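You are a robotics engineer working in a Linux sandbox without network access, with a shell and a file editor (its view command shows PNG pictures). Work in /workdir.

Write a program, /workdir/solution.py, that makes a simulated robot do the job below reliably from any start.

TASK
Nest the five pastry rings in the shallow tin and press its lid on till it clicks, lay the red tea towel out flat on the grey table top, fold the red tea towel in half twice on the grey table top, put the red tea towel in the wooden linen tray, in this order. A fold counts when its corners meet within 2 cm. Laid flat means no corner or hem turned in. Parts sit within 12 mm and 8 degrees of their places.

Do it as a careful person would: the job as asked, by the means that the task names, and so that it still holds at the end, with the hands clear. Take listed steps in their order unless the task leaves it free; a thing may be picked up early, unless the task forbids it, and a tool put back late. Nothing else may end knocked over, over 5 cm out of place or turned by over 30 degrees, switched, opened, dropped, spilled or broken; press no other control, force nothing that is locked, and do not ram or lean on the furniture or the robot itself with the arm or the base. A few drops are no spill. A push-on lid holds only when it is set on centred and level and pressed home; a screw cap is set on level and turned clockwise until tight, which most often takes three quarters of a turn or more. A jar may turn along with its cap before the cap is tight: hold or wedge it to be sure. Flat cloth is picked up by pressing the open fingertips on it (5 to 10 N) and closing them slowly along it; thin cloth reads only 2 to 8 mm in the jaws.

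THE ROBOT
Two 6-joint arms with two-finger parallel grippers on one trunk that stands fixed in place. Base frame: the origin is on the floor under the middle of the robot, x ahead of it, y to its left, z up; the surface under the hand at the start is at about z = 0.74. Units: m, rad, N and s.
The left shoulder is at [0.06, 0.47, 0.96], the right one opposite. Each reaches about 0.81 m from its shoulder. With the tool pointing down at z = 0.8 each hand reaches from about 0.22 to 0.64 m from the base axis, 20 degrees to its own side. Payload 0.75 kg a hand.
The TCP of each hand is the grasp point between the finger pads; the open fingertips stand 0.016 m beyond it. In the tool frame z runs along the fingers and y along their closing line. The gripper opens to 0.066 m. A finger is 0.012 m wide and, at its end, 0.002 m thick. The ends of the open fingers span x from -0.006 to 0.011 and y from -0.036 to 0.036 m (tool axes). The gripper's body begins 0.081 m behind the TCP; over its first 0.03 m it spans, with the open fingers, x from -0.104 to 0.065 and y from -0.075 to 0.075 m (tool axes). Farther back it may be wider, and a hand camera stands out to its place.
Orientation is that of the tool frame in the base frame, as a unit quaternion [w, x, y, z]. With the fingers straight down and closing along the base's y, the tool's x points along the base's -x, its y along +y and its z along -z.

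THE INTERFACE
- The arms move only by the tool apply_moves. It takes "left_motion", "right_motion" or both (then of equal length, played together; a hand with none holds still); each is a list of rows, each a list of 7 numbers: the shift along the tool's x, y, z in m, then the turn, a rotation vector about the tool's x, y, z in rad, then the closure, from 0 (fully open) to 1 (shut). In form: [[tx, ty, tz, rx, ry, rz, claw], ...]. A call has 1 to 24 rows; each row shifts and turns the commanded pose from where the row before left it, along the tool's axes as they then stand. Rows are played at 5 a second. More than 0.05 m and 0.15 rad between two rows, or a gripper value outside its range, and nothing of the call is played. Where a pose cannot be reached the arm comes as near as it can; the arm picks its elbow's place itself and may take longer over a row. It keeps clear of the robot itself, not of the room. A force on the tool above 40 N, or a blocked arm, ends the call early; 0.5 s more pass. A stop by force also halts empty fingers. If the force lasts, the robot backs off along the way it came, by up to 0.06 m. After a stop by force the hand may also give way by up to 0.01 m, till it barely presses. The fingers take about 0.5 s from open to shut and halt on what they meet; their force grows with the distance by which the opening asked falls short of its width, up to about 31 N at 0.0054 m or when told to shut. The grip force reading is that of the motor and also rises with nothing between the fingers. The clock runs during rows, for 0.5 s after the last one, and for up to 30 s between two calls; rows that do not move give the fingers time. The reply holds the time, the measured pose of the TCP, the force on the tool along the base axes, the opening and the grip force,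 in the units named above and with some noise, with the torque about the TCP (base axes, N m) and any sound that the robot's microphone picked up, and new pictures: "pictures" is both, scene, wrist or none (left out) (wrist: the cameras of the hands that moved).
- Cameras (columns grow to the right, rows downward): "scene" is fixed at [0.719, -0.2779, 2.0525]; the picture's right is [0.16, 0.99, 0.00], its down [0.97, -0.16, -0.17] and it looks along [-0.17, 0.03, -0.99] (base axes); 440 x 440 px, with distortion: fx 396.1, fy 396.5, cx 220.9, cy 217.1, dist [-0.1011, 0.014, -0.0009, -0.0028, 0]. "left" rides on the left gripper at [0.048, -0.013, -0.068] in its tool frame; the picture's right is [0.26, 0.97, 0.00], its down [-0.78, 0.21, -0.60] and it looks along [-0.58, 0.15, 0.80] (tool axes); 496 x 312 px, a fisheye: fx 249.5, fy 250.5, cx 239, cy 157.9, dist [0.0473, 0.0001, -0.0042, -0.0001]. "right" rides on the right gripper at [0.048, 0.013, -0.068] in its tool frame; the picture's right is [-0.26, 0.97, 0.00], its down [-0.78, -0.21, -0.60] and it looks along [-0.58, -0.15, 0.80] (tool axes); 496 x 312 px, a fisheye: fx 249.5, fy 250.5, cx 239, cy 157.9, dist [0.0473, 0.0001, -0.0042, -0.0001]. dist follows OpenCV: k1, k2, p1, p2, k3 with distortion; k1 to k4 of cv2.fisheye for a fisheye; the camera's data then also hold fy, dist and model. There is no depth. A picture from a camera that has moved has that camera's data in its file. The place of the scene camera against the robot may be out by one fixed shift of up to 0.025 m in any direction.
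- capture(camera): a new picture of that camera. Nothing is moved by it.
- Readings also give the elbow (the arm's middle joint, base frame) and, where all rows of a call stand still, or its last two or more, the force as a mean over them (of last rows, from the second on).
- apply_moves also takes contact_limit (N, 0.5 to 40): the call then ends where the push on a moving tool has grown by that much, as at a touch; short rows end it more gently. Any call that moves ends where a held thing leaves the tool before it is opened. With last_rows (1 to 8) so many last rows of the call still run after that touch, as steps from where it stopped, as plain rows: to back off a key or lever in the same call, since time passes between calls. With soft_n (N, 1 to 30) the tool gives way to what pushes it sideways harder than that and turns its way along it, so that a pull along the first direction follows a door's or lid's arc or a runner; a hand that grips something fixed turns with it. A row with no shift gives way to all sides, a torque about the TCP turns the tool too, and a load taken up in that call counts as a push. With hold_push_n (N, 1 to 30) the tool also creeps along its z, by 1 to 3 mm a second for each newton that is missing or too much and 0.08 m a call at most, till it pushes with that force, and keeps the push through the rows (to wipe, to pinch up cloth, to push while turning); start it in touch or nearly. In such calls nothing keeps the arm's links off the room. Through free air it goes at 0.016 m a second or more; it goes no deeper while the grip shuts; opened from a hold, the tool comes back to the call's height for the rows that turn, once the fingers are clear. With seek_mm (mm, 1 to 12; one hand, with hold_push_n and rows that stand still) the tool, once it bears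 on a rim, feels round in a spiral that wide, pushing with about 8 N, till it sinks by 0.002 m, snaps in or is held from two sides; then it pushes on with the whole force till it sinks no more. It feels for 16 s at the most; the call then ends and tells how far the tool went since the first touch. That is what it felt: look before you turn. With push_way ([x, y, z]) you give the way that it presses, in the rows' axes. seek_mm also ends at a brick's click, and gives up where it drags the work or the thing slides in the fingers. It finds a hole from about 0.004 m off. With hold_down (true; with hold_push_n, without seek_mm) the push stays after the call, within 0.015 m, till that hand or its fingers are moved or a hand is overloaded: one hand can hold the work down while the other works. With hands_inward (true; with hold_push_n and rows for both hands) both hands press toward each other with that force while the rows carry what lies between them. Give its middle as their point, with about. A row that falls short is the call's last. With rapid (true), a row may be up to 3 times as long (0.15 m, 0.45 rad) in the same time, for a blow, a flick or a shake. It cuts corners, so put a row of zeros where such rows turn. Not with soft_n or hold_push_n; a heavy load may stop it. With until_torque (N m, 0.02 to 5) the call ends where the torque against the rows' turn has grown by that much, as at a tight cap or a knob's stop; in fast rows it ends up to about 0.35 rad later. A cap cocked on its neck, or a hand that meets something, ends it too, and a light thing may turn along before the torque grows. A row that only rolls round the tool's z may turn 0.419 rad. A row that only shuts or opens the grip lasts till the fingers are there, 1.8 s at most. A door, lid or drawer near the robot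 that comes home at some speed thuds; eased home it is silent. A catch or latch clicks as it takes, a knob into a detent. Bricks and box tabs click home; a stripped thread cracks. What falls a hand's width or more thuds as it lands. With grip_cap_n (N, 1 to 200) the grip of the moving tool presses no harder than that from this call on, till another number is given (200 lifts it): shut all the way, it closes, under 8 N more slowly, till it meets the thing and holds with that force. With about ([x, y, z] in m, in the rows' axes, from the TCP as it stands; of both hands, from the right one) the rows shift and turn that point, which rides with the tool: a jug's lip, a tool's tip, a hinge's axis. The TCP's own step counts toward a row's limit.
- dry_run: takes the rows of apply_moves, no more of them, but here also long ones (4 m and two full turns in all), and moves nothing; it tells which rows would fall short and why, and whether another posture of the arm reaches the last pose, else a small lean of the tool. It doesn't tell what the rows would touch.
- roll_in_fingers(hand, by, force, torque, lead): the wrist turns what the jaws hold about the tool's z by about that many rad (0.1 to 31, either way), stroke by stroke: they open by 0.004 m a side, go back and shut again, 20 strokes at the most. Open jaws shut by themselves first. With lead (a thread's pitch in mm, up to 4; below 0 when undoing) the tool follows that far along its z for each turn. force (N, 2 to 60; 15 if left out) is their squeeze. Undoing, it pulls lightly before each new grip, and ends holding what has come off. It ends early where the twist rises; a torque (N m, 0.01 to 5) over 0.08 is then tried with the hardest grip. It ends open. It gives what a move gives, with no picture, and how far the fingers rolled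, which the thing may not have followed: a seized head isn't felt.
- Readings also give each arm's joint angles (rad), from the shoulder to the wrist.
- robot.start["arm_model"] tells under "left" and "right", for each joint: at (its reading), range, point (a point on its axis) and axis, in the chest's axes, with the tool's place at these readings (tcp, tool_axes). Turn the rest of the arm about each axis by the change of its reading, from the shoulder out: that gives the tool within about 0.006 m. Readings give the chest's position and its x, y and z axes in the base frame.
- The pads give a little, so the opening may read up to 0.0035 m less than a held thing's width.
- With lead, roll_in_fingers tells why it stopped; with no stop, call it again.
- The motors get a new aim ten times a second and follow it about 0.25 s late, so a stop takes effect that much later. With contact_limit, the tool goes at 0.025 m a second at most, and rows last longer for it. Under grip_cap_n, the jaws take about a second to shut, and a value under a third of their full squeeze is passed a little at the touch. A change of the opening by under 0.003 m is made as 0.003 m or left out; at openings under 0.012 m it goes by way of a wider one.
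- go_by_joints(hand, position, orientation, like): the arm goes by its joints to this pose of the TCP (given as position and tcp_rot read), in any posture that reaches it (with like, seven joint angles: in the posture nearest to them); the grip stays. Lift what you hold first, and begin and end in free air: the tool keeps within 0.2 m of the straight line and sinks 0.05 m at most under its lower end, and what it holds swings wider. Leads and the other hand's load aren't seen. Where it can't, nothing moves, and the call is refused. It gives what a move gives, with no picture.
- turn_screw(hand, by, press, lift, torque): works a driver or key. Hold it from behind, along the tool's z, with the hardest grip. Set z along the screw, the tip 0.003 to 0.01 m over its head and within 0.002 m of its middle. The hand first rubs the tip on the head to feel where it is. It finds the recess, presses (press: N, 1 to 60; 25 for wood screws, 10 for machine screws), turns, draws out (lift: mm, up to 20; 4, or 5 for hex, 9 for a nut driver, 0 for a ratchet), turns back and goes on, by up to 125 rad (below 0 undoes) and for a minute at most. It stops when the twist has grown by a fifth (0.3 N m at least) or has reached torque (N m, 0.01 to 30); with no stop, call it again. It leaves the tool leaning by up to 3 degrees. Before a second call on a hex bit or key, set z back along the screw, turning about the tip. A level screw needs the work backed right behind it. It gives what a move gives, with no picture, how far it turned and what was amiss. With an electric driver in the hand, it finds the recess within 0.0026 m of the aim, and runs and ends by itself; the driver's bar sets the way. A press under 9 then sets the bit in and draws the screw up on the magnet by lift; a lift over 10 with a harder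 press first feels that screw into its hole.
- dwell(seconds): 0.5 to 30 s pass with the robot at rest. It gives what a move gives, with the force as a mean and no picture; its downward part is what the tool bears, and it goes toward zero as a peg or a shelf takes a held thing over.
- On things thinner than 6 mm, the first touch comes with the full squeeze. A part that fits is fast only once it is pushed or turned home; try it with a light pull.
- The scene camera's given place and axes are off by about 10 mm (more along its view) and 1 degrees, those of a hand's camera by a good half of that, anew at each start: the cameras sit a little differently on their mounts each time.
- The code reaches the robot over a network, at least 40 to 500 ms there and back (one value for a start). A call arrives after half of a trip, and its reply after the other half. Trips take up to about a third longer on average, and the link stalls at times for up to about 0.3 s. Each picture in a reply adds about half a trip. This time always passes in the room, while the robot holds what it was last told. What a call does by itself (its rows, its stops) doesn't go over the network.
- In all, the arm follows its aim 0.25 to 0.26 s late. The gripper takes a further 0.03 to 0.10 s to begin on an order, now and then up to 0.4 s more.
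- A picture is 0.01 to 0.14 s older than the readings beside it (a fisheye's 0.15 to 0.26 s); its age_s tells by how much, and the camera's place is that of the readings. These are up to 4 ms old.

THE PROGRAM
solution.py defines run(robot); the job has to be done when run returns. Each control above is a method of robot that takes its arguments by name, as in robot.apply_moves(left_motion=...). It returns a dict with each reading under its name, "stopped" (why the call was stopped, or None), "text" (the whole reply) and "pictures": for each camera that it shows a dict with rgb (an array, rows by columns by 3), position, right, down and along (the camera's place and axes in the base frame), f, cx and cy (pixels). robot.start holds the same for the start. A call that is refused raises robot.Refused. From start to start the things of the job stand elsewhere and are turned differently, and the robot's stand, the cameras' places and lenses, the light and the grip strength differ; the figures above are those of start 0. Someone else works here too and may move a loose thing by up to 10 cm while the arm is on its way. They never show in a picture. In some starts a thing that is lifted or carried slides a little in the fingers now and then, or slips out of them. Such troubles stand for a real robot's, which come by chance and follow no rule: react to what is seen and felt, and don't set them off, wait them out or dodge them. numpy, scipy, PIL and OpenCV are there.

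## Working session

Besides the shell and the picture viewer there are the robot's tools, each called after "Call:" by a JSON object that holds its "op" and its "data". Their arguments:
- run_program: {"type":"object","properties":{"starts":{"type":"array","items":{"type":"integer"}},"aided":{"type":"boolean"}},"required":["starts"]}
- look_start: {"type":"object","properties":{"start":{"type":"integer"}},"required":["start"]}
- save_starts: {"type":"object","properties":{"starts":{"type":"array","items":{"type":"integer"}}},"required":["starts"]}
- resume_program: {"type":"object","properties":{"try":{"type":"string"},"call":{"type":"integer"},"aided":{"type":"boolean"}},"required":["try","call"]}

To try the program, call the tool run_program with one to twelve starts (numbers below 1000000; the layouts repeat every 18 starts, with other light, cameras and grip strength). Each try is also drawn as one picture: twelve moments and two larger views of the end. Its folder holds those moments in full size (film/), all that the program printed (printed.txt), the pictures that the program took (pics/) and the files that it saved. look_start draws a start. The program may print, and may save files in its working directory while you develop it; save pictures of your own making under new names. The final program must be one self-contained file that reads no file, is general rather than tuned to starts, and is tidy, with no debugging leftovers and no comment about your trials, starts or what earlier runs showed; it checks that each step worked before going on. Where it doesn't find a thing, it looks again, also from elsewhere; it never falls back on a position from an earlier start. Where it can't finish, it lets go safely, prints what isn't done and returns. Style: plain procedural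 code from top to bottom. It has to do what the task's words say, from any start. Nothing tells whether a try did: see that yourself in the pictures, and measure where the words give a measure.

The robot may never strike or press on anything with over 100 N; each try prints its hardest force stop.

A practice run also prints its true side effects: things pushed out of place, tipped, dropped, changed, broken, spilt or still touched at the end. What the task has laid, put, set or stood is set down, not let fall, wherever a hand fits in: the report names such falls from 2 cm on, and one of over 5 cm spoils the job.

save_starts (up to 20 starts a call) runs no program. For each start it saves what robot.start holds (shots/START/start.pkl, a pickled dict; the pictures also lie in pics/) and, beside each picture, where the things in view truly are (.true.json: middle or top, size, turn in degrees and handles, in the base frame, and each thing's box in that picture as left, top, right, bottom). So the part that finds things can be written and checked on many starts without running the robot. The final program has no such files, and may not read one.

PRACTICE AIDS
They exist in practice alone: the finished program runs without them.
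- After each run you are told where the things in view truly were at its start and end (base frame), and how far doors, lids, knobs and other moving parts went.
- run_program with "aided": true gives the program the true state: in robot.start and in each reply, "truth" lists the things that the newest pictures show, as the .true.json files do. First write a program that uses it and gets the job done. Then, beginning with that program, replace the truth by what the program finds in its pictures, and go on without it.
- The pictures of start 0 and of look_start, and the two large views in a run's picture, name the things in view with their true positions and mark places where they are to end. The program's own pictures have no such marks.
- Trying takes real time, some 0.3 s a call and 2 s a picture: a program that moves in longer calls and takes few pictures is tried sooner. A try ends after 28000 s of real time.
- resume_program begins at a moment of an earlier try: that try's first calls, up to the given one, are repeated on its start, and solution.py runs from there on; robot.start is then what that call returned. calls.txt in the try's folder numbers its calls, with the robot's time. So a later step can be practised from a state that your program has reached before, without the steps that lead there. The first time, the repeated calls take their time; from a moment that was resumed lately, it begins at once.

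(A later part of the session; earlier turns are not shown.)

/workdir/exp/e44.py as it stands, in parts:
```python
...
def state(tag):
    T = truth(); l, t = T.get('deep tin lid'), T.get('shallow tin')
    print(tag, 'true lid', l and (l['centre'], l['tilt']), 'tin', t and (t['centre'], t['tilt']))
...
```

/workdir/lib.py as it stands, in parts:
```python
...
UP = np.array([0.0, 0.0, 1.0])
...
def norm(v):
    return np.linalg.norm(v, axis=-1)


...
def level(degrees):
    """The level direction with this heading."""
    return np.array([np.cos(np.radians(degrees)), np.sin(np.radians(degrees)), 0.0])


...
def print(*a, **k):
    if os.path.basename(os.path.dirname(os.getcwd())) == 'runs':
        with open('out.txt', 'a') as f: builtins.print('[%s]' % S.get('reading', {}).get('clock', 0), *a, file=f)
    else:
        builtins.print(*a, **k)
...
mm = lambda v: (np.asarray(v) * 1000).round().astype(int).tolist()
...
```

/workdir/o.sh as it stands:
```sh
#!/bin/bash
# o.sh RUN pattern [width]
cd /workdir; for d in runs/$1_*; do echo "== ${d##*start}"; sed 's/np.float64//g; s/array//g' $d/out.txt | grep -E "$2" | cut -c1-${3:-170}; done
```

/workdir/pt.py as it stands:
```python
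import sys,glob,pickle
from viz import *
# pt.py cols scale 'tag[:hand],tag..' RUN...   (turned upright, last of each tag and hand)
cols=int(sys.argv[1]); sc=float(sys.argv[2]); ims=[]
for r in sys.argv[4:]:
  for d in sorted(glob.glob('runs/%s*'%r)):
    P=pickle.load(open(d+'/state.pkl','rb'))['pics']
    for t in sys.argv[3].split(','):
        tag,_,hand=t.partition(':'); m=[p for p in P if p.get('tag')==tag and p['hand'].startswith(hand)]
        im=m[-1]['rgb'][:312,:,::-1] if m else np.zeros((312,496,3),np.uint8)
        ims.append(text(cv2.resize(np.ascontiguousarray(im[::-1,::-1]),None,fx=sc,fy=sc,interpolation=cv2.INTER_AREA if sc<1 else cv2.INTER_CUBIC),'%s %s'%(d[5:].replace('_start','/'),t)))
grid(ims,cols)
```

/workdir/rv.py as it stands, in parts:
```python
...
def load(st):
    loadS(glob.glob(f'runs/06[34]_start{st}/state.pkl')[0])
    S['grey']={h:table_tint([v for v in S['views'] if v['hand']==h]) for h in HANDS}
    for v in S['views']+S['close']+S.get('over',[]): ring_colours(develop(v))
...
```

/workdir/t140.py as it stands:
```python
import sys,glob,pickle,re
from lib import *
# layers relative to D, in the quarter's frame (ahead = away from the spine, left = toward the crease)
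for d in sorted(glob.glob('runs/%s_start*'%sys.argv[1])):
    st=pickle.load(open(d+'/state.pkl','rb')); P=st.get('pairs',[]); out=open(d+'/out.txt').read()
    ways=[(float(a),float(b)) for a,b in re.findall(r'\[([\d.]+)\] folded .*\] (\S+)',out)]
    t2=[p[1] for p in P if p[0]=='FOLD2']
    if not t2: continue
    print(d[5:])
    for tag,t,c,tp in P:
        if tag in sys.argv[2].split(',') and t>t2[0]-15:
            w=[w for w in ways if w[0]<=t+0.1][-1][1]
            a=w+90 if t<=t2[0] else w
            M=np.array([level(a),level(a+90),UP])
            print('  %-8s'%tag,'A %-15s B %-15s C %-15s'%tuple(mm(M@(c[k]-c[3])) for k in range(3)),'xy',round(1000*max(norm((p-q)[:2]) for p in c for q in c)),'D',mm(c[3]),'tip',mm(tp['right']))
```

Call:
{"op": "run_program", "data": {"starts": [36,37,38,40,41,43,44,45,46,47,48,51], "aided": true}}

```text
start 36: the program ran to its end; ended at 426 s after 229 calls; force stops 0; side effects: none; picture: runs/124_start36/film.png
truly, at the start (base frame, m): shallow tin middle [0.339, 0.064, 0.759], turned 12.0 degrees; purple pastry ring middle [0.43, 0.159, 0.767], turned 83.0 degrees; blue pastry ring middle [0.223, 0.054, 0.767], turned -85.0 degrees; green pastry ring middle [0.226, 0.109, 0.767], turned 100.0 degrees; yellow pastry ring middle [0.298, 0.187, 0.767], turned 65.0 degrees; red pastry ring middle [0.439, 0.094, 0.767], turned 114.0 degrees; deep tin lid middle [0.594, 0.084, 0.772], turned 84.0 degrees; red tea towel middle [0.387, -0.171, 0.757], its own corners [[0.265, -0.097, 0.77], [0.3, -0.291, 0.741], [0.528, -0.259, 0.755], [0.511, -0.104, 0.741]], 25% lying open; grey table top top [0.548, -0.173, 0.74], turned -90.0 degrees; linen tray top [0.399, -0.49, 0.746], turned -100.0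 degrees; pastry board middle [0.311, 0.111, 0.746], turned -85.0 degrees; wooden linen tray middle [0.399, -0.49, 0.757], turned -100.0 degrees; wooden coaster middle [0.548, 0.128, 0.744], turned -83.0 degrees
truly, at the end (base frame, m): shallow tin middle [0.339, 0.064, 0.759], turned 12.0 degrees; purple pastry ring middle [0.43, 0.159, 0.767], turned 83.0 degrees; blue pastry ring middle [0.223, 0.054, 0.767], turned -85.0 degrees; green pastry ring middle [0.226, 0.109, 0.767], turned 100.0 degrees; yellow pastry ring middle [0.298, 0.187, 0.767], turned 65.0 degrees; red pastry ring middle [0.439, 0.094, 0.767], turned 114.0 degrees; deep tin lid middle [0.594, 0.084, 0.772], turned 84.0 degrees; red tea towel middle [0.404, -0.489, 0.754], its own corners [[0.512, -0.404, 0.752], [0.516, -0.404, 0.755], [0.499, -0.417, 0.758], [0.503, -0.401, 0.747]], 24% lying open; grey table top top [0.548, -0.173, 0.74], turned -90.0 degrees; linen tray top [0.401, -0.487, 0.746], turned -93.0 degrees; wooden linen tray middle [0.401, -0.487, 0.757], turned -93.0 degrees; pastry board middle [0.311, 0.111, 0.746], turned -85.0 degrees; blue washing tub middle [0.536, 0.331, 0.772], turned -89.0 degrees; wooden coaster middle [0.548, 0.128, 0.744], turned -83.0 degrees; teal t-shirt middle [0.629, -0.805, 0.775], its own corners (two of the hem, then the upper outer ends) [[0.71, -0.81, 0.742], [0.634, -0.828, 0.741], [0.613, -0.707, 0.741], [0.69, -0.878, 0.743]], the middle of its top edge [0.537, -0.753, 0.742], 17% lying open

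start 37: the program ran to its end; ended at 425 s after 239 calls; force stops 0; side effects: none; picture: runs/124_start37/film.png
truly, at the start (base frame, m): shallow tin middle [0.378, 0.142, 0.759], turned -90.0 degrees; purple pastry ring middle [0.481, 0.174, 0.767], turned -34.0 degrees; blue pastry ring middle [0.491, 0.275, 0.767], turned 20.0 degrees; green pastry ring middle [0.259, 0.188, 0.767], turned 95.0 degrees; yellow pastry ring middle [0.355, 0.245, 0.767], turned -156.0 degrees; red pastry ring middle [0.512, 0.09, 0.762], turned 91.0 degrees; deep tin lid middle [0.641, 0.168, 0.773], turned 68.0 degrees; red tea towel middle [0.437, -0.121, 0.757], its own corners [[0.315, -0.047, 0.77], [0.35, -0.241, 0.741], [0.578, -0.209, 0.755], [0.561, -0.054, 0.741]], 25% lying open; grey table top top [0.598, -0.123, 0.74], turned -90.0 degrees; linen tray top [0.438, -0.451, 0.746], turned -74.0 degrees; pastry board middle [0.378, 0.187, 0.746], turned -90.0 degrees; wooden linen tray middle [0.438, -0.451, 0.757], turned -74.0 degrees
truly, at the end (base frame, m): shallow tin middle [0.378, 0.142, 0.759], turned -90.0 degrees; purple pastry ring middle [0.481, 0.174, 0.767], turned -34.0 degrees; blue pastry ring middle [0.491, 0.275, 0.767], turned 20.0 degrees; green pastry ring middle [0.259, 0.188, 0.767], turned 95.0 degrees; yellow pastry ring middle [0.355, 0.245, 0.767], turned -156.0 degrees; red pastry ring middle [0.584, 0.104, 0.755], turned 143.0 degrees; deep tin lid middle [0.641, 0.168, 0.773], turned 68.0 degrees; red tea towel middle [0.442, -0.465, 0.751], its own corners [[0.545, -0.374, 0.749], [0.551, -0.369, 0.749], [0.569, -0.386, 0.748], [0.553, -0.368, 0.747]], 27% lying open; grey table top top [0.598, -0.123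, 0.74], turned -90.0 degrees; linen tray top [0.441, -0.449, 0.746], turned -80.0 degrees; wooden linen tray middle [0.441, -0.449, 0.757], turned -80.0 degrees; pastry board middle [0.378, 0.187, 0.746], turned -90.0 degrees; wooden coaster middle [0.585, 0.177, 0.744], turned -87.0 degrees; blue washing tub middle [0.618, 0.392, 0.772], turned -90.0 degrees; teal t-shirt middle [0.679, -0.755, 0.775], its own corners (two of the hem, then the upper outer ends) [[0.76, -0.76, 0.742], [0.684, -0.778, 0.741], [0.663, -0.657, 0.741], [0.74, -0.828, 0.743]], the middle of its top edge [0.587, -0.703, 0.742], 17% lying open

start 38: the program ran to its end; ended at 490 s after 265 calls; force stops 0; side effects: linen tray was pushed out of place; gingham is still touched; picture: runs/124_start38/film.png
truly, at the start (base frame, m): shallow tin middle [0.259, 0.143, 0.759], turned 101.0 degrees; purple pastry ring middle [0.431, 0.162, 0.767], turned -24.0 degrees; blue pastry ring middle [0.413, 0.212, 0.767], turned 146.0 degrees; green pastry ring middle [0.266, 0.226, 0.767], turned 68.0 degrees; yellow pastry ring middle [0.345, 0.186, 0.767], turned -91.0 degrees; red pastry ring middle [0.366, 0.052, 0.767], turned 147.0 degrees; deep tin lid middle [0.546, 0.066, 0.773], turned -76.0 degrees; red tea towel middle [0.387, -0.171, 0.757], its own corners [[0.265, -0.097, 0.77], [0.3, -0.291, 0.741], [0.528, -0.259, 0.755], [0.511, -0.104, 0.741]], 25% lying open; grey table top top [0.548, -0.173, 0.74], turned -90.0 degrees; linen tray top [0.385, -0.451, 0.746], turned -92.0 degrees; pastry board middle [0.339, 0.131, 0.746], turned -91.0 degrees; wooden coaster middle [0.554, 0.122, 0.744], turned -100.0 degrees; wooden linen tray middle [0.385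, -0.451, 0.757], turned -92.0 degrees; blue washing tub middle [0.568, 0.342, 0.772], turned -90.0 degrees
truly, at the end (base frame, m): shallow tin middle [0.259, 0.143, 0.759], turned 101.0 degrees; purple pastry ring middle [0.431, 0.162, 0.767], turned -24.0 degrees; blue pastry ring middle [0.413, 0.212, 0.767], turned 146.0 degrees; green pastry ring middle [0.266, 0.226, 0.767], turned 68.0 degrees; yellow pastry ring middle [0.345, 0.186, 0.767], turned -91.0 degrees; red pastry ring middle [0.366, 0.052, 0.767], turned 147.0 degrees; deep tin lid middle [0.546, 0.066, 0.773], turned -76.0 degrees; red tea towel middle [0.397, -0.151, 0.745], its own corners [[0.496, -0.255, 0.741], [0.504, -0.255, 0.742], [0.497, -0.247, 0.743], [0.495, -0.258, 0.741]], 26% lying open; grey table top top [0.548, -0.173, 0.74], turned -90.0 degrees; linen tray top [0.384, -0.535, 0.746], turned -90.0 degrees; wooden coaster middle [0.554, 0.122, 0.744], turned -100.0 degrees; pastry board middle [0.339, 0.131, 0.746], turned -91.0 degrees; wooden linen tray middle [0.384, -0.535, 0.757], turned -90.0 degrees; icing leaflet middle [0.837, -0.403, 0.873], turned -90.0 degrees; blue washing tub middle [0.568, 0.342, 0.772], turned -90.0 degrees; candle leaflet middle [0.837, 0.057, 0.873], turned -90.0 degrees

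start 40: the program ran to its end; ended at 439 s after 236 calls; force stops 0; side effects: none; picture: runs/124_start40/film.png
truly, at the start (base frame, m): shallow tin middle [0.366, 0.131, 0.759], turned -87.0 degrees; purple pastry ring middle [0.309, 0.199, 0.767], turned -61.0 degrees; blue pastry ring middle [0.534, 0.192, 0.756], turned -86.0 degrees; green pastry ring middle [0.241, 0.251, 0.767], turned 44.0 degrees; yellow pastry ring middle [0.401, 0.253, 0.767], turned -49.0 degrees; red pastry ring middle [0.449, 0.093, 0.767], turned -174.0 degrees; deep tin lid middle [0.62, 0.172, 0.775], turned 9.0 degrees; red tea towel middle [0.437, -0.121, 0.757], its own corners [[0.315, -0.047, 0.77], [0.35, -0.241, 0.741], [0.578, -0.209, 0.755], [0.561, -0.054, 0.741]], 25% lying open; grey table top top [0.598, -0.123, 0.74], turned -90.0 degrees; linen tray top [0.462, -0.46, 0.746], turned -82.0 degrees
truly, at the end (base frame, m): shallow tin middle [0.366, 0.131, 0.759], turned -87.0 degrees; purple pastry ring middle [0.309, 0.199, 0.767], turned -61.0 degrees; blue pastry ring middle [0.534, 0.192, 0.756], turned -86.0 degrees; green pastry ring middle [0.241, 0.251, 0.767], turned 44.0 degrees; yellow pastry ring middle [0.401, 0.253, 0.767], turned -49.0 degrees; red pastry ring middle [0.464, 0.098, 0.767], turned -152.0 degrees; deep tin lid middle [0.62, 0.172, 0.775], turned 9.0 degrees; red tea towel middle [0.454, -0.467, 0.754], its own corners [[0.541, -0.363, 0.749], [0.538, -0.363, 0.753], [0.555, -0.377, 0.759], [0.521, -0.368, 0.747]], 25% lying open; grey table top top [0.598, -0.123, 0.74], turned -90.0 degrees; linen tray top [0.463, -0.459, 0.746], turned -85.0 degrees; wooden linen tray middle [0.463, -0.459, 0.757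], turned -85.0 degrees; pastry board middle [0.364, 0.176, 0.746], turned -87.0 degrees; wooden coaster middle [0.612, 0.156, 0.744], turned -58.0 degrees; teal t-shirt middle [0.679, -0.755, 0.775], its own corners (two of the hem, then the upper outer ends) [[0.76, -0.76, 0.742], [0.684, -0.778, 0.741], [0.663, -0.657, 0.741], [0.74, -0.828, 0.743]], the middle of its top edge [0.587, -0.703, 0.742], 17% lying open; blue washing tub middle [0.644, 0.381, 0.772], turned -88.0 degrees

start 41: the program ran to its end; ended at 432 s after 236 calls; force stops 0; side effects: none; picture: runs/124_start41/film.png
truly, at the start (base frame, m): shallow tin middle [0.338, 0.166, 0.759], turned -108.0 degrees; purple pastry ring middle [0.456, 0.371, 0.752], turned 179.0 degrees; blue pastry ring middle [0.243, 0.141, 0.761], turned 46.0 degrees; green pastry ring middle [0.257, 0.271, 0.767], turned -37.0 degrees; yellow pastry ring middle [0.371, 0.332, 0.767], turned -79.0 degrees; red pastry ring middle [0.486, 0.227, 0.767], turned -75.0 degrees; deep tin lid middle [0.625, 0.229, 0.771], turned 159.0 degrees; red tea towel middle [0.437, -0.071, 0.757], its own corners [[0.315, 0.003, 0.77], [0.35, -0.191, 0.741], [0.578, -0.159, 0.755], [0.561, -0.004, 0.741]], 25% lying open; grey table top top [0.598, -0.073, 0.74], turned -90.0 degrees; linen tray top [0.438, -0.357, 0.746], turned -74.0 degrees; pastry board middle [0.376, 0.244, 0.746], turned -92.0 degrees; wooden coaster middle [0.585, 0.176, 0.744], turned -92.0 degrees; wooden linen tray middle [0.438, -0.357, 0.757], turned -74.0 degrees; blue washing tub middle [0.618, 0.442, 0.772], turned -90.0 degrees
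truly, at the end (base frame, m): shallow tin middle [0.338, 0.166, 0.759], turned -108.0 degrees; purple pastry ring middle [0.456, 0.371, 0.752], turned 179.0 degrees; blue pastry ring middle [0.243, 0.141, 0.761], turned 46.0 degrees; green pastry ring middle [0.257, 0.271, 0.767], turned -37.0 degrees; yellow pastry ring middle [0.371, 0.332, 0.767], turned -79.0 degrees; red pastry ring middle [0.486, 0.227, 0.767], turned -75.0 degrees; deep tin lid middle [0.625, 0.229, 0.771], turned 159.0 degrees; red tea towel middle [0.442, -0.368, 0.752], its own corners [[0.554, -0.274, 0.752], [0.547, -0.279, 0.752], [0.547, -0.286, 0.755], [0.554, -0.27, 0.747]], 25% lying open; grey table top top [0.598, -0.073, 0.74], turned -90.0 degrees; linen tray top [0.443, -0.359, 0.746], turned -84.0 degrees; wooden linen tray middle [0.443, -0.359, 0.757], turned -84.0 degrees; pastry board middle [0.376, 0.244, 0.746], turned -92.0 degrees; wooden coaster middle [0.585, 0.176, 0.744], turned -92.0 degrees; blue washing tub middle [0.618, 0.442, 0.772], turned -90.0 degrees

start 43: the program ran to its end; ended at 433 s after 223 calls; force stops 0; side effects: none; picture: runs/124_start43/film.png
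truly, at the start (base frame, m): shallow tin middle [0.401, 0.094, 0.759], turned -3.0 degrees; purple pastry ring middle [0.465, 0.269, 0.767], turned 14.0 degrees; blue pastry ring middle [0.29, 0.167, 0.767], turned -96.0 degrees; green pastry ring middle [0.25, 0.262, 0.767], turned -18.0 degrees; yellow pastry ring middle [0.323, 0.269, 0.767], turned -131.0 degrees; red pastry ring middle [0.487, 0.156, 0.767], turned 73.0 degrees; deep tin lid middle [0.595, 0.187, 0.775], turned 37.0 degrees; red tea towel middle [0.437, -0.121, 0.757], its own corners [[0.315, -0.047, 0.77], [0.35, -0.241, 0.741], [0.578, -0.209, 0.755], [0.561, -0.054, 0.741]], 25% lying open; grey table top top [0.598, -0.123, 0.74], turned -90.0 degrees; linen tray top [0.422, -0.475, 0.746], turned -81.0 degrees; pastry board middle [0.378, 0.187, 0.746], turned -90.0 degrees; wooden linen tray middle [0.422, -0.475, 0.757], turned -81.0 degrees; wooden coaster middle [0.614, 0.172, 0.744], turned -68.0 degrees
truly, at the end (base frame, m): shallow tin middle [0.401, 0.094, 0.759], turned -3.0 degrees; purple pastry ring middle [0.465, 0.269, 0.767], turned 14.0 degrees; green pastry ring middle [0.25, 0.262, 0.767], turned -18.0 degrees; yellow pastry ring middle [0.323, 0.269, 0.767], turned -131.0 degrees; red pastry ring middle [0.487, 0.156, 0.767], turned 73.0 degrees; deep tin lid middle [0.595, 0.187, 0.775], turned 37.0 degrees; red tea towel middle [0.432, -0.481, 0.75], its own corners [[0.558, -0.403, 0.75], [0.557, -0.407, 0.757], [0.558, -0.425, 0.76], [0.547, -0.399, 0.747]], 26% lying open; grey table top top [0.598, -0.123, 0.74], turned -90.0 degrees; linen tray top [0.429, -0.473, 0.746], turned -87.0 degrees; wooden linen tray middle [0.429, -0.473, 0.757], turned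 -87.0 degrees; pastry board middle [0.378, 0.187, 0.746], turned -90.0 degrees; wooden coaster middle [0.614, 0.172, 0.744], turned -68.0 degrees; blue washing tub middle [0.632, 0.391, 0.772], turned -90.0 degrees; teal t-shirt middle [0.679, -0.755, 0.775], its own corners (two of the hem, then the upper outer ends) [[0.76, -0.76, 0.742], [0.684, -0.778, 0.741], [0.663, -0.657, 0.741], [0.74, -0.828, 0.743]], the middle of its top edge [0.587, -0.703, 0.742], 17% lying open

start 44: the program ran to its end; ended at 477 s after 230 calls; force stops 0; side effects: none; picture: runs/124_start44/film.png
truly, at the start (base frame, m): shallow tin middle [0.366, 0.179, 0.759], turned -88.0 degrees; purple pastry ring middle [0.493, 0.307, 0.767], turned 92.0 degrees; blue pastry ring middle [0.278, 0.152, 0.767], turned 23.0 degrees; green pastry ring middle [0.437, 0.336, 0.762], turned 56.0 degrees; yellow pastry ring middle [0.27, 0.272, 0.767], turned -86.0 degrees; red pastry ring middle [0.499, 0.171, 0.767], turned -44.0 degrees; deep tin lid middle [0.632, 0.175, 0.773], turned -2.0 degrees; red tea towel middle [0.437, -0.071, 0.757], its own corners [[0.315, 0.003, 0.77], [0.35, -0.191, 0.741], [0.578, -0.159, 0.755], [0.561, -0.004, 0.741]], 25% lying open; grey table top top [0.598, -0.073, 0.74], turned -90.0 degrees; linen tray top [0.421, -0.427, 0.746], turned -108.0 degrees; pastry board middle [0.364, 0.224, 0.746], turned -88.0 degrees; wooden coaster middle [0.572, 0.179, 0.744], turned -100.0 degrees
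truly, at the end (base frame, m): shallow tin middle [0.366, 0.179, 0.759], turned -88.0 degrees; purple pastry ring middle [0.493, 0.307, 0.767], turned 92.0 degrees; blue pastry ring middle [0.278, 0.152, 0.767], turned 23.0 degrees; green pastry ring middle [0.437, 0.336, 0.762], turned 56.0 degrees; yellow pastry ring middle [0.27, 0.272, 0.767], turned -86.0 degrees; red pastry ring middle [0.499, 0.171, 0.767], turned -44.0 degrees; deep tin lid middle [0.632, 0.175, 0.773], turned -2.0 degrees; red tea towel middle [0.408, -0.425, 0.753], its own corners [[0.508, -0.338, 0.748], [0.512, -0.338, 0.756], [0.512, -0.352, 0.76], [0.49, -0.331, 0.747]], 25% lying open; grey table top top [0.598, -0.073, 0.74], turned -90.0 degrees; linen tray top [0.42, -0.424, 0.746], turned -100.0 degrees; wooden linen tray middle [0.42, -0.424, 0.757], turned -100.0 degrees; pastry board middle [0.364, 0.224, 0.746], turned -88.0 degrees; wooden coaster middle [0.572, 0.179, 0.744], turned -100.0 degrees; teal t-shirt middle [0.679, -0.705, 0.775], its own corners (two of the hem, then the upper outer ends) [[0.76, -0.71, 0.742], [0.684, -0.728, 0.741], [0.663, -0.607, 0.741], [0.74, -0.778, 0.743]], the middle of its top edge [0.587, -0.653, 0.742], 17% lying open

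start 45: the program ran to its end; ended at 464 s after 251 calls; force stops 0; side effects: none; picture: runs/124_start45/film.png
truly, at the start (base frame, m): shallow tin middle [0.371, 0.085, 0.757], turned -116.0 degrees; purple pastry ring middle [0.408, 0.191, 0.767], turned 13.0 degrees; blue pastry ring middle [0.28, 0.094, 0.767], turned -166.0 degrees; green pastry ring middle [0.308, 0.259, 0.767], turned -14.0 degrees; yellow pastry ring middle [0.332, 0.179, 0.767], turned -163.0 degrees; red pastry ring middle [0.502, 0.132, 0.767], turned 20.0 degrees; deep tin lid middle [0.632, 0.151, 0.772], turned -173.0 degrees; red tea towel middle [0.437, -0.121, 0.757], its own corners [[0.315, -0.047, 0.77], [0.35, -0.241, 0.741], [0.578, -0.209, 0.755], [0.561, -0.054, 0.741]], 25% lying open; grey table top top [0.598, -0.123, 0.74], turned -90.0 degrees; linen tray top [0.411, -0.522, 0.746], turned -81.0 degrees; wooden linen tray middle [0.411, -0.522, 0.757], turned -81.0 degrees; pastry board middle [0.378, 0.187, 0.746], turned -90.0 degrees
truly, at the end (base frame, m): shallow tin middle [0.371, 0.085, 0.757], turned -116.0 degrees; purple pastry ring middle [0.408, 0.191, 0.767], turned 13.0 degrees; blue pastry ring middle [0.28, 0.094, 0.767], turned -166.0 degrees; green pastry ring middle [0.308, 0.259, 0.767], turned -14.0 degrees; yellow pastry ring middle [0.332, 0.179, 0.767], turned -163.0 degrees; red pastry ring middle [0.502, 0.132, 0.767], turned 20.0 degrees; deep tin lid middle [0.632, 0.151, 0.772], turned -173.0 degrees; red tea towel middle [0.414, -0.512, 0.754], its own corners [[0.484, -0.422, 0.749], [0.502, -0.404, 0.747], [0.493, -0.408, 0.752], [0.497, -0.418, 0.747]], 25% lying open; grey table top top [0.598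, -0.123, 0.74], turned -90.0 degrees; linen tray top [0.414, -0.516, 0.746], turned -83.0 degrees; wooden linen tray middle [0.414, -0.516, 0.757], turned -83.0 degrees; pastry board middle [0.378, 0.187, 0.746], turned -90.0 degrees; blue washing tub middle [0.586, 0.382, 0.772], turned -91.0 degrees; teal t-shirt middle [0.679, -0.755, 0.775], its own corners (two of the hem, then the upper outer ends) [[0.76, -0.76, 0.742], [0.684, -0.778, 0.741], [0.663, -0.657, 0.741], [0.74, -0.828, 0.743]], the middle of its top edge [0.587, -0.703, 0.742], 17% lying open

start 46: the program ran to its end; ended at 491 s after 268 calls; force stops 0; side effects: gingham is still touched; picture: runs/124_start46/film.png
truly, at the start (base frame, m): shallow tin middle [0.297, 0.083, 0.757], turned -64.0 degrees; purple pastry ring middle [0.306, 0.219, 0.767], turned -155.0 degrees; blue pastry ring middle [0.301, 0.168, 0.767], turned -133.0 degrees; green pastry ring middle [0.281, 0.278, 0.767], turned -109.0 degrees; yellow pastry ring middle [0.389, 0.269, 0.767], turned 112.0 degrees; red pastry ring middle [0.476, 0.136, 0.767], turned -92.0 degrees; deep tin lid middle [0.636, 0.139, 0.773], turned -176.0 degrees; red tea towel middle [0.437, -0.121, 0.757], its own corners [[0.315, -0.048, 0.77], [0.35, -0.241, 0.741], [0.578, -0.209, 0.755], [0.561, -0.054, 0.741]], 25% lying open; grey table top top [0.598, -0.123, 0.74], turned -90.0 degrees; linen tray top [0.455, -0.428, 0.746], turned -114.0 degrees; pastry board middle [0.382, 0.183, 0.746], turned -92.0 degrees; wooden linen tray middle [0.455, -0.428, 0.757], turned -114.0 degrees
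truly, at the end (base frame, m): shallow tin middle [0.297, 0.083, 0.757], turned -64.0 degrees; purple pastry ring middle [0.306, 0.219, 0.767], turned -155.0 degrees; blue pastry ring middle [0.301, 0.168, 0.767], turned -133.0 degrees; green pastry ring middle [0.281, 0.278, 0.767], turned -109.0 degrees; yellow pastry ring middle [0.389, 0.269, 0.767], turned 112.0 degrees; red pastry ring middle [0.476, 0.136, 0.767], turned -92.0 degrees; deep tin lid middle [0.636, 0.139, 0.773], turned -176.0 degrees; red tea towel middle [0.438, -0.431, 0.757], its own corners [[0.567, -0.371, 0.747], [0.568, -0.366, 0.753], [0.55, -0.38, 0.754], [0.557, -0.365, 0.747]], 22% lying open; grey table top top [0.598, -0.123, 0.74], turned -90.0 degrees; linen tray top [0.448, -0.425, 0.746], turned -97.0 degrees; wooden linen tray middle [0.448, -0.425, 0.757], turned -97.0 degrees; pastry board middle [0.382, 0.183, 0.746], turned -92.0 degrees; teal t-shirt middle [0.679, -0.755, 0.775], its own corners (two of the hem, then the upper outer ends) [[0.76, -0.76, 0.742], [0.684, -0.778, 0.741], [0.663, -0.657, 0.741], [0.74, -0.828, 0.743]], the middle of its top edge [0.587, -0.703, 0.742], 17% lying open; wooden coaster middle [0.61, 0.193, 0.744], turned -71.0 degrees; blue washing tub middle [0.645, 0.383, 0.772], turned -92.0 degrees

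start 47: the program ran to its end; ended at 459 s after 244 calls; force stops 0; side effects: none; picture: runs/124_start47/film.png
truly, at the start (base frame, m): shallow tin middle [0.332, 0.1, 0.759], turned 13.0 degrees; purple pastry ring middle [0.261, 0.174, 0.767], turned -63.0 degrees; blue pastry ring middle [0.249, 0.092, 0.767], turned -169.0 degrees; green pastry ring middle [0.375, 0.183, 0.767], turned -49.0 degrees; yellow pastry ring middle [0.377, 0.275, 0.762], turned -71.0 degrees; red pastry ring middle [0.484, 0.217, 0.767], turned 163.0 degrees; deep tin lid middle [0.629, 0.218, 0.771], turned -122.0 degrees; red tea towel middle [0.437, -0.121, 0.757], its own corners [[0.315, -0.047, 0.77], [0.35, -0.241, 0.741], [0.578, -0.209, 0.755], [0.561, -0.054, 0.741]], 25% lying open; grey table top top [0.598, -0.123, 0.74], turned -90.0 degrees; linen tray top [0.441, -0.479, 0.746], turned -88.0 degrees; pastry board middle [0.363, 0.165, 0.746], turned -92.0 degrees; wooden linen tray middle [0.441, -0.479, 0.757], turned -88.0 degrees; wooden coaster middle [0.583, 0.167, 0.744], turned -92.0 degrees
truly, at the end (base frame, m): shallow tin middle [0.332, 0.1, 0.759], turned 13.0 degrees; purple pastry ring middle [0.261, 0.174, 0.767], turned -63.0 degrees; blue pastry ring middle [0.249, 0.092, 0.767], turned -169.0 degrees; green pastry ring middle [0.375, 0.183, 0.767], turned -49.0 degrees; yellow pastry ring middle [0.377, 0.275, 0.762], turned -71.0 degrees; red pastry ring middle [0.484, 0.217, 0.767], turned 163.0 degrees; deep tin lid middle [0.629, 0.218, 0.771], turned -122.0 degrees; red tea towel middle [0.434, -0.461, 0.751], its own corners [[0.55, -0.379, 0.75], [0.54, -0.356, 0.778], [0.543, -0.381, 0.756], [0.534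, -0.374, 0.747]], 28% lying open; grey table top top [0.598, -0.123, 0.74], turned -90.0 degrees; linen tray top [0.443, -0.474, 0.746], turned -90.0 degrees; wooden linen tray middle [0.443, -0.474, 0.757], turned -90.0 degrees; pastry board middle [0.363, 0.165, 0.746], turned -92.0 degrees; wooden coaster middle [0.583, 0.167, 0.744], turned -92.0 degrees; teal t-shirt middle [0.679, -0.755, 0.775], its own corners (two of the hem, then the upper outer ends) [[0.76, -0.76, 0.742], [0.684, -0.778, 0.741], [0.663, -0.657, 0.741], [0.74, -0.828, 0.743]], the middle of its top edge [0.587, -0.703, 0.742], 17% lying open; blue washing tub middle [0.651, 0.38, 0.772], turned -91.0 degrees

start 48: the program ran to its end; ended at 474 s after 242 calls; force stops 0; side effects: none; picture: runs/124_start48/film.png
truly, at the start (base frame, m): shallow tin middle [0.381, 0.109, 0.759], turned 143.0 degrees; purple pastry ring middle [0.295, 0.259, 0.767], turned -95.0 degrees; blue pastry ring middle [0.294, 0.105, 0.767], turned 61.0 degrees; green pastry ring middle [0.239, 0.279, 0.763], turned -2.0 degrees; yellow pastry ring middle [0.378, 0.242, 0.767], turned 103.0 degrees; red pastry ring middle [0.262, 0.198, 0.767], turned 162.0 degrees; deep tin lid middle [0.567, 0.167, 0.775], turned -17.0 degrees; red tea towel middle [0.437, -0.121, 0.757], its own corners [[0.315, -0.047, 0.77], [0.35, -0.241, 0.741], [0.578, -0.209, 0.755], [0.561, -0.054, 0.741]], 25% lying open; grey table top top [0.598, -0.123, 0.74], turned -90.0 degrees; linen tray top [0.424, -0.471, 0.746], turned -84.0 degrees; pastry board middle [0.357, 0.174, 0.746], turned -94.0 degrees; wooden linen tray middle [0.424, -0.471, 0.757], turned -84.0 degrees; wooden coaster middle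 [0.59, 0.167, 0.744], turned -114.0 degrees
truly, at the end (base frame, m): shallow tin middle [0.381, 0.109, 0.759], turned 143.0 degrees; purple pastry ring middle [0.295, 0.259, 0.767], turned -95.0 degrees; blue pastry ring middle [0.294, 0.105, 0.767], turned 61.0 degrees; yellow pastry ring middle [0.378, 0.242, 0.767], turned 103.0 degrees; red pastry ring middle [0.262, 0.198, 0.767], turned 162.0 degrees; deep tin lid middle [0.567, 0.167, 0.775], turned -17.0 degrees; red tea towel middle [0.421, -0.48, 0.754], its own corners [[0.542, -0.405, 0.751], [0.539, -0.402, 0.758], [0.543, -0.411, 0.756], [0.54, -0.399, 0.747]], 23% lying open; grey table top top [0.598, -0.123, 0.74], turned -90.0 degrees; linen tray top [0.429, -0.471, 0.746], turned -87.0 degrees; wooden linen tray middle [0.429, -0.471, 0.757], turned -87.0 degrees; pastry board middle [0.357, 0.174, 0.746], turned -94.0 degrees; wooden coaster middle [0.59, 0.167, 0.744], turned -114.0 degrees; blue washing tub middle [0.605, 0.388, 0.772], turned -92.0 degrees; teal t-shirt middle [0.679, -0.755, 0.775], its own corners (two of the hem, then the upper outer ends) [[0.76, -0.76, 0.742], [0.684, -0.778, 0.741], [0.663, -0.657, 0.741], [0.74, -0.828, 0.743]], the middle of its top edge [0.587, -0.703, 0.742], 17% lying open

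start 51: the program ran to its end; ended at 412 s after 220 calls; force stops 0; side effects: none; picture: runs/124_start51/film.png
truly, at the start (base frame, m): shallow tin middle [0.456, 0.101, 0.759], turned 179.0 degrees; purple pastry ring middle [0.363, 0.207, 0.767], turned -46.0 degrees; blue pastry ring middle [0.27, 0.276, 0.767], turned -2.0 degrees; green pastry ring middle [0.26, 0.215, 0.767], turned 21.0 degrees; yellow pastry ring middle [0.406, 0.297, 0.763], turned -48.0 degrees; red pastry ring middle [0.496, 0.221, 0.767], turned -50.0 degrees; deep tin lid middle [0.637, 0.161, 0.772], turned -2.0 degrees; red tea towel middle [0.437, -0.121, 0.757], its own corners [[0.315, -0.047, 0.77], [0.35, -0.241, 0.741], [0.578, -0.209, 0.755], [0.561, -0.054, 0.741]], 25% lying open; grey table top top [0.598, -0.123, 0.74], turned -90.0 degrees; linen tray top [0.446, -0.436, 0.746], turned -113.0 degrees; wooden linen tray middle [0.446, -0.436, 0.757], turned -113.0 degrees
truly, at the end (base frame, m): shallow tin middle [0.456, 0.101, 0.759], turned 179.0 degrees; purple pastry ring middle [0.363, 0.207, 0.767], turned -46.0 degrees; blue pastry ring middle [0.27, 0.276, 0.767], turned -2.0 degrees; green pastry ring middle [0.26, 0.215, 0.767], turned 21.0 degrees; yellow pastry ring middle [0.406, 0.297, 0.763], turned -48.0 degrees; red pastry ring middle [0.496, 0.221, 0.767], turned -50.0 degrees; deep tin lid middle [0.637, 0.161, 0.772], turned -2.0 degrees; red tea towel middle [0.433, -0.457, 0.754], its own corners [[0.542, -0.396, 0.748], [0.547, -0.379, 0.753], [0.552, -0.39, 0.752], [0.538, -0.391, 0.747]], 25% lying open; grey table top top [0.598, -0.123, 0.74], turned -90.0 degrees; linen tray top [0.447, -0.434, 0.746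], turned -99.0 degrees; wooden linen tray middle [0.447, -0.434, 0.757], turned -99.0 degrees; pastry board middle [0.378, 0.187, 0.746], turned -90.0 degrees; blue washing tub middle [0.633, 0.384, 0.772], turned -91.0 degrees; teal t-shirt middle [0.679, -0.755, 0.775], its own corners (two of the hem, then the upper outer ends) [[0.76, -0.759, 0.742], [0.684, -0.778, 0.741], [0.663, -0.656, 0.741], [0.74, -0.828, 0.743]], the middle of its top edge [0.587, -0.702, 0.742], 17% lying open
```

```bash
cd /workdir; cat > t143.py <<'E'
import sys,glob,pickle,re
from lib import *
for d in sorted(glob.glob('runs/%s_start*'%sys.argv[1])):
    st=pickle.load(open(d+'/state.pkl','rb')); P=st.get('pairs',[]); out=open(d+'/out.txt').read()
    ways=[(float(a),float(b)) for a,b in re.findall(r'\[([\d.]+)\] folded .*\] (\S+)',out)]
    s='%s fl%d'%(d[-2:],out.count('flat?'))
    f=lambda v:'%d,%d,%d'%tuple(mm(v))
    for tag,t,c,tp in P:
        if tag=='FOLD1': s+=' |1 A %-10s B %-10s'%(f(c[0]-c[3]),f(c[1]-c[2]))
        if tag in ('FOLD2','TRAY'):
            w=[w for w in ways if w[0]<=t+0.1][-1][1]; a=w+90 if tag=='FOLD2' else w
            M=np.array([level(a),level(a+90),UP])
            s+=' |%s A %-10s B %-10s C %-10s'%(tag[-1],*(f(M@(c[k]-c[3])) for k in range(3)))+' [%d/%d]'%(round(1000*max(norm((p-q)[:2]) for p in c for q in c)),round(1000*max(norm(p-q) for p in c for q in c)))
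    print(s)
E
python3 t143.py 124; ./o.sh 124 'short|Error|Trouble|backing' 130 | grep -v '^==' | head -30
```

```text
36 fl1 |1 A 2,-13,14   B -4,1,14    |2 A -6,-7,4    B 4,-7,9     C -7,5,11    [17/17] |Y A -3,-9,5    B -2,-13,8   C -16,3,11   [21/22]
37 fl1 |1 A -18,-8,14  B -14,13,14  |2 A -1,14,5    B 7,11,7     C -2,14,10   [15/18] |Y A -5,9,2     B -1,2,2     C -20,-13,1  [27/27]
38 fl3 |1 A -9,-7,17   B -5,5,5    
40 fl1 |1 A 17,-11,12  B -15,8,4    |2 A -7,-20,1   B -4,-10,2   C -7,-11,18  [21/22] |Y A 5,-20,2    B 5,-17,6    C -9,-34,12  [35/37]
41 fl1 |1 A 1,-1,8     B -17,19,19  |2 A 0,-3,4     B 5,-2,6     C 0,7,13     [10/15] |Y A -4,1,5     B -7,9,5     C -13,11,8   [17/19]
43 fl1 |1 A 6,-3,4     B -1,7,2     |2 A -1,-9,3    B -1,-4,7    C -7,-2,17   [10/19] |Y A -6,-10,3   B -10,-9,10  C -27,-7,13  [28/31]
44 fl1 |1 A 9,-10,12   B -3,12,10   |2 A -9,-14,1   B -8,-12,2   C -9,-9,13   [16/18] |Y A -1,-19,1   B 1,-23,9    C -13,-28,13 [30/33]
45 fl1 |1 A -12,-5,15  B -8,24,13   |2 A 4,6,5      B 16,-5,0    C 12,18,8    [23/24] |Y A -3,13,2    B 14,-6,0    C 10,3,5     [25/26]
46 fl2 |1 A 6,-6,1     B -6,8,19    |2 A -7,-8,0    B 2,-8,5     C -9,12,8    [23/23]
47 fl1 |1 A -14,-25,18 B -3,1,5     |2 A -6,-9,0    B 22,-13,6   C -2,-8,20   [28/29] |Y A -5,-16,3   B 18,-6,31   C -7,-9,9    [25/38]
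48 fl1 |1 A -5,-5,13   B -12,8,9    |2 A -2,0,7     B 5,7,9      C 0,6,12     [9/13] |Y A -6,-2,4    B -3,1,11    C -12,-3,9   [12/15]
51 fl1 |1 A -2,-8,16   B -1,8,8     |2 A -3,-4,1    B 7,-5,8     C 5,1,8      [11/13] |Y A -3,-5,1    B 14,-5,6    C 6,-13,5    [18/18]
[81.2] backing off right -10.5
[65.8] backing off left -11.100000000000001
[211.0] backing off left -9.8
[211.7] backing off right -9.100000000000001
[220.7] backing off left -8.899999999999999
[229.6] backing off left -9.899999999999999
[406.7] a move fell short: stopped in row 6 (right hand): the held thing left the tool; the commanded pose is now the measured one
[150.0] a move fell short: ["row 3 (row 3: the arm would meet the robot's body; short by 0.006 m and 0.0 rad)"]
[212.5] backing off left -7.9
[243.8] backing off left -8.399999999999999
[330.1] backing off right -7.699999999999999
[350.7] backing off left -7.800000000000001
[490.1] Error ^^^^^^^^^^^^^^^^^^^^^^^^^^^^^^^^^^^^^^^^
    if S['reading']['clock'] > S.get('limit', 1e9): raise RuntimeError('time limit')
RuntimeError: time limit
[84.1] backing off left -7.5
[232.0] backing off left -7.5
[239.6] backing off left -7.199999999999999
[269.9] backing off left -7.300000000000001
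[342.4] backing off left -7.600000000000001
[357.0] backing off left -7.5
[421.0] a move fell short: stopped in row 6 (right hand): the held thing left the tool; the commanded pose is now the measured one
[66.9] backing off left -10.899999999999999
[124.6] backing off left -7.800000000000001
[218.3] backing off right -9.3
[226.9] backing off right -10.600000000000001
[235.6] backing off left -11.100000000000001
[264.9] backing off left -10.8
[272.4] a move fell short: stopped in row 6 (left hand): the held thing left the tool; the commanded pose is now the measured one
[337.6] backing off left -8.399999999999999
```

```bash
cd /workdir; python3 t140.py 124 'FOLD2,spun,gripped,laid' | cut -c1-75; python3 pt.py 4 1 'tray:r' 124_start36 124_start37 124_start40 124_start43 124_start44 124_start45 124_start47 124_start48
```

```text
124_start36
  FOLD2    A [-6, -7, 4]     B [4, -7, 9]      C [-7, 5, 11]     xy 17 D [4
  spun     A [-8, -6, 6]     B [-1, -8, 10]    C [-15, -2, 14]   xy 16 D [5
  gripped  A [-8, -6, 5]     B [-2, -8, 9]     C [-15, 5, 11]    xy 19 D [5
  laid     A [-3, -9, 5]     B [-2, -13, 9]    C [-14, 5, 11]    xy 22 D [5
124_start37
  FOLD2    A [-1, 14, 5]     B [7, 11, 7]      C [-2, 14, 10]    xy 15 D [4
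  spun     A [-3, 14, 6]     B [4, 12, 7]      C [-6, 9, 10]     xy 14 D [5
  gripped  A [-3, 14, 2]     B [6, 11, 2]      C [-9, 2, 5]      xy 17 D [5
  laid     A [-5, 9, 2]      B [-1, 2, 2]      C [-21, -13, 1]   xy 27 D [5
124_start40
  FOLD2    A [-7, -20, 1]    B [-4, -10, 2]    C [-7, -11, 18]   xy 21 D [4
  spun     A [-6, -21, 1]    B [-4, -10, 2]    C [-11, -18, 18]  xy 22 D [5
  gripped  A [-6, -20, 1]    B [-4, -9, 2]     C [-13, -19, 17]  xy 23 D [5
  laid     A [5, -21, 3]     B [5, -17, 7]     C [-7, -32, 13]   xy 33 D [5
124_start41
  FOLD2    A [0, -3, 4]      B [5, -2, 6]      C [0, 7, 13]      xy 10 D [4
  spun     A [0, -2, 4]      B [5, -1, 6]      C [-2, 4, 13]     xy 9 D [51
  gripped  A [1, -2, 5]      B [4, 6, 6]       C [-5, 9, 13]     xy 13 D [5
  laid     A [-4, 1, 5]      B [-7, 9, 5]      C [-11, 13, 7]    xy 17 D [5
124_start43
  FOLD2    A [-1, -9, 3]     B [-1, -4, 7]     C [-7, -2, 17]    xy 10 D [4
  spun     A [-1, -10, 3]    B [-2, -5, 8]     C [-8, -2, 18]    xy 11 D [5
  gripped  A [0, -9, 4]      B [-1, -4, 8]     C [-12, -2, 17]   xy 13 D [5
  laid     A [-6, -9, 3]     B [-9, -8, 10]    C [-24, -2, 15]   xy 24 D [5
124_start44
  FOLD2    A [-9, -14, 1]    B [-8, -12, 2]    C [-9, -9, 13]    xy 16 D [4
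  spun     A [-8, -13, 1]    B [-7, -13, 3]    C [-10, -10, 15]  xy 16 D [5
  gripped  A [-8, -13, 1]    B [-7, -12, 3]    C [-13, -10, 15]  xy 17 D [5
  laid     A [-1, -19, 1]    B [1, -22, 9]     C [-11, -23, 14]  xy 25 D [4
124_start45
  FOLD2    A [4, 6, 5]       B [16, -5, 0]     C [12, 18, 8]     xy 23 D [4
  spun     A [5, 8, 4]       B [14, -5, 0]     C [11, 13, 7]     xy 18 D [5
  gripped  A [7, 7, 4]       B [16, -4, 0]     C [14, 6, 9]      xy 16 D [5
  laid     A [-3, 13, 2]     B [14, -6, 0]     C [10, 3, 5]      xy 25 D [4
124_start46
  FOLD2    A [-7, -8, 0]     B [2, -8, 5]      C [-9, 12, 8]     xy 23 D [5
  spun     A [-6, -8, 0]     B [3, -9, 6]      C [-10, 10, 7]    xy 22 D [5
  gripped  A [-7, -7, 0]     B [2, -8, 5]      C [-12, 10, 10]   xy 23 D [5
124_start47
  FOLD2    A [-6, -9, 0]     B [22, -13, 6]    C [-2, -8, 20]    xy 28 D [4
  spun     A [-6, -9, 4]     B [22, -9, 5]     C [-5, -5, 23]    xy 28 D [5
  gripped  A [-7, -11, 5]    B [23, -11, 5]    C [-5, -5, 24]    xy 30 D [5
  laid     A [-5, -16, 3]    B [18, -6, 31]    C [-7, -9, 9]     xy 25 D [5
124_start48
  FOLD2    A [-2, 0, 7]      B [5, 7, 9]       C [0, 6, 12]      xy 9 D [49
  spun     A [-1, 1, 7]      B [4, 8, 10]      C [-2, 4, 13]     xy 9 D [54
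  gripped  A [-1, 0, 7]      B [5, 7, 10]      C [-3, 2, 12]     xy 9 D [54
  laid     A [-6, -2, 4]     B [-3, 1, 11]     C [-12, -3, 9]    xy 12 D [5
124_start51
  FOLD2    A [-3, -4, 1]     B [7, -5, 8]      C [5, 1, 8]       xy 11 D [4
  spun     A [-4, -4, 1]     B [8, -4, 8]      C [5, 2, 9]       xy 12 D [5
  gripped  A [-5, -4, 1]     B [8, -4, 8]      C [3, 0, 8]       xy 13 D [5
  laid     A [-4, -4, 1]     B [14, -4, 6]     C [8, -8, 6]      xy 18 D [5
```

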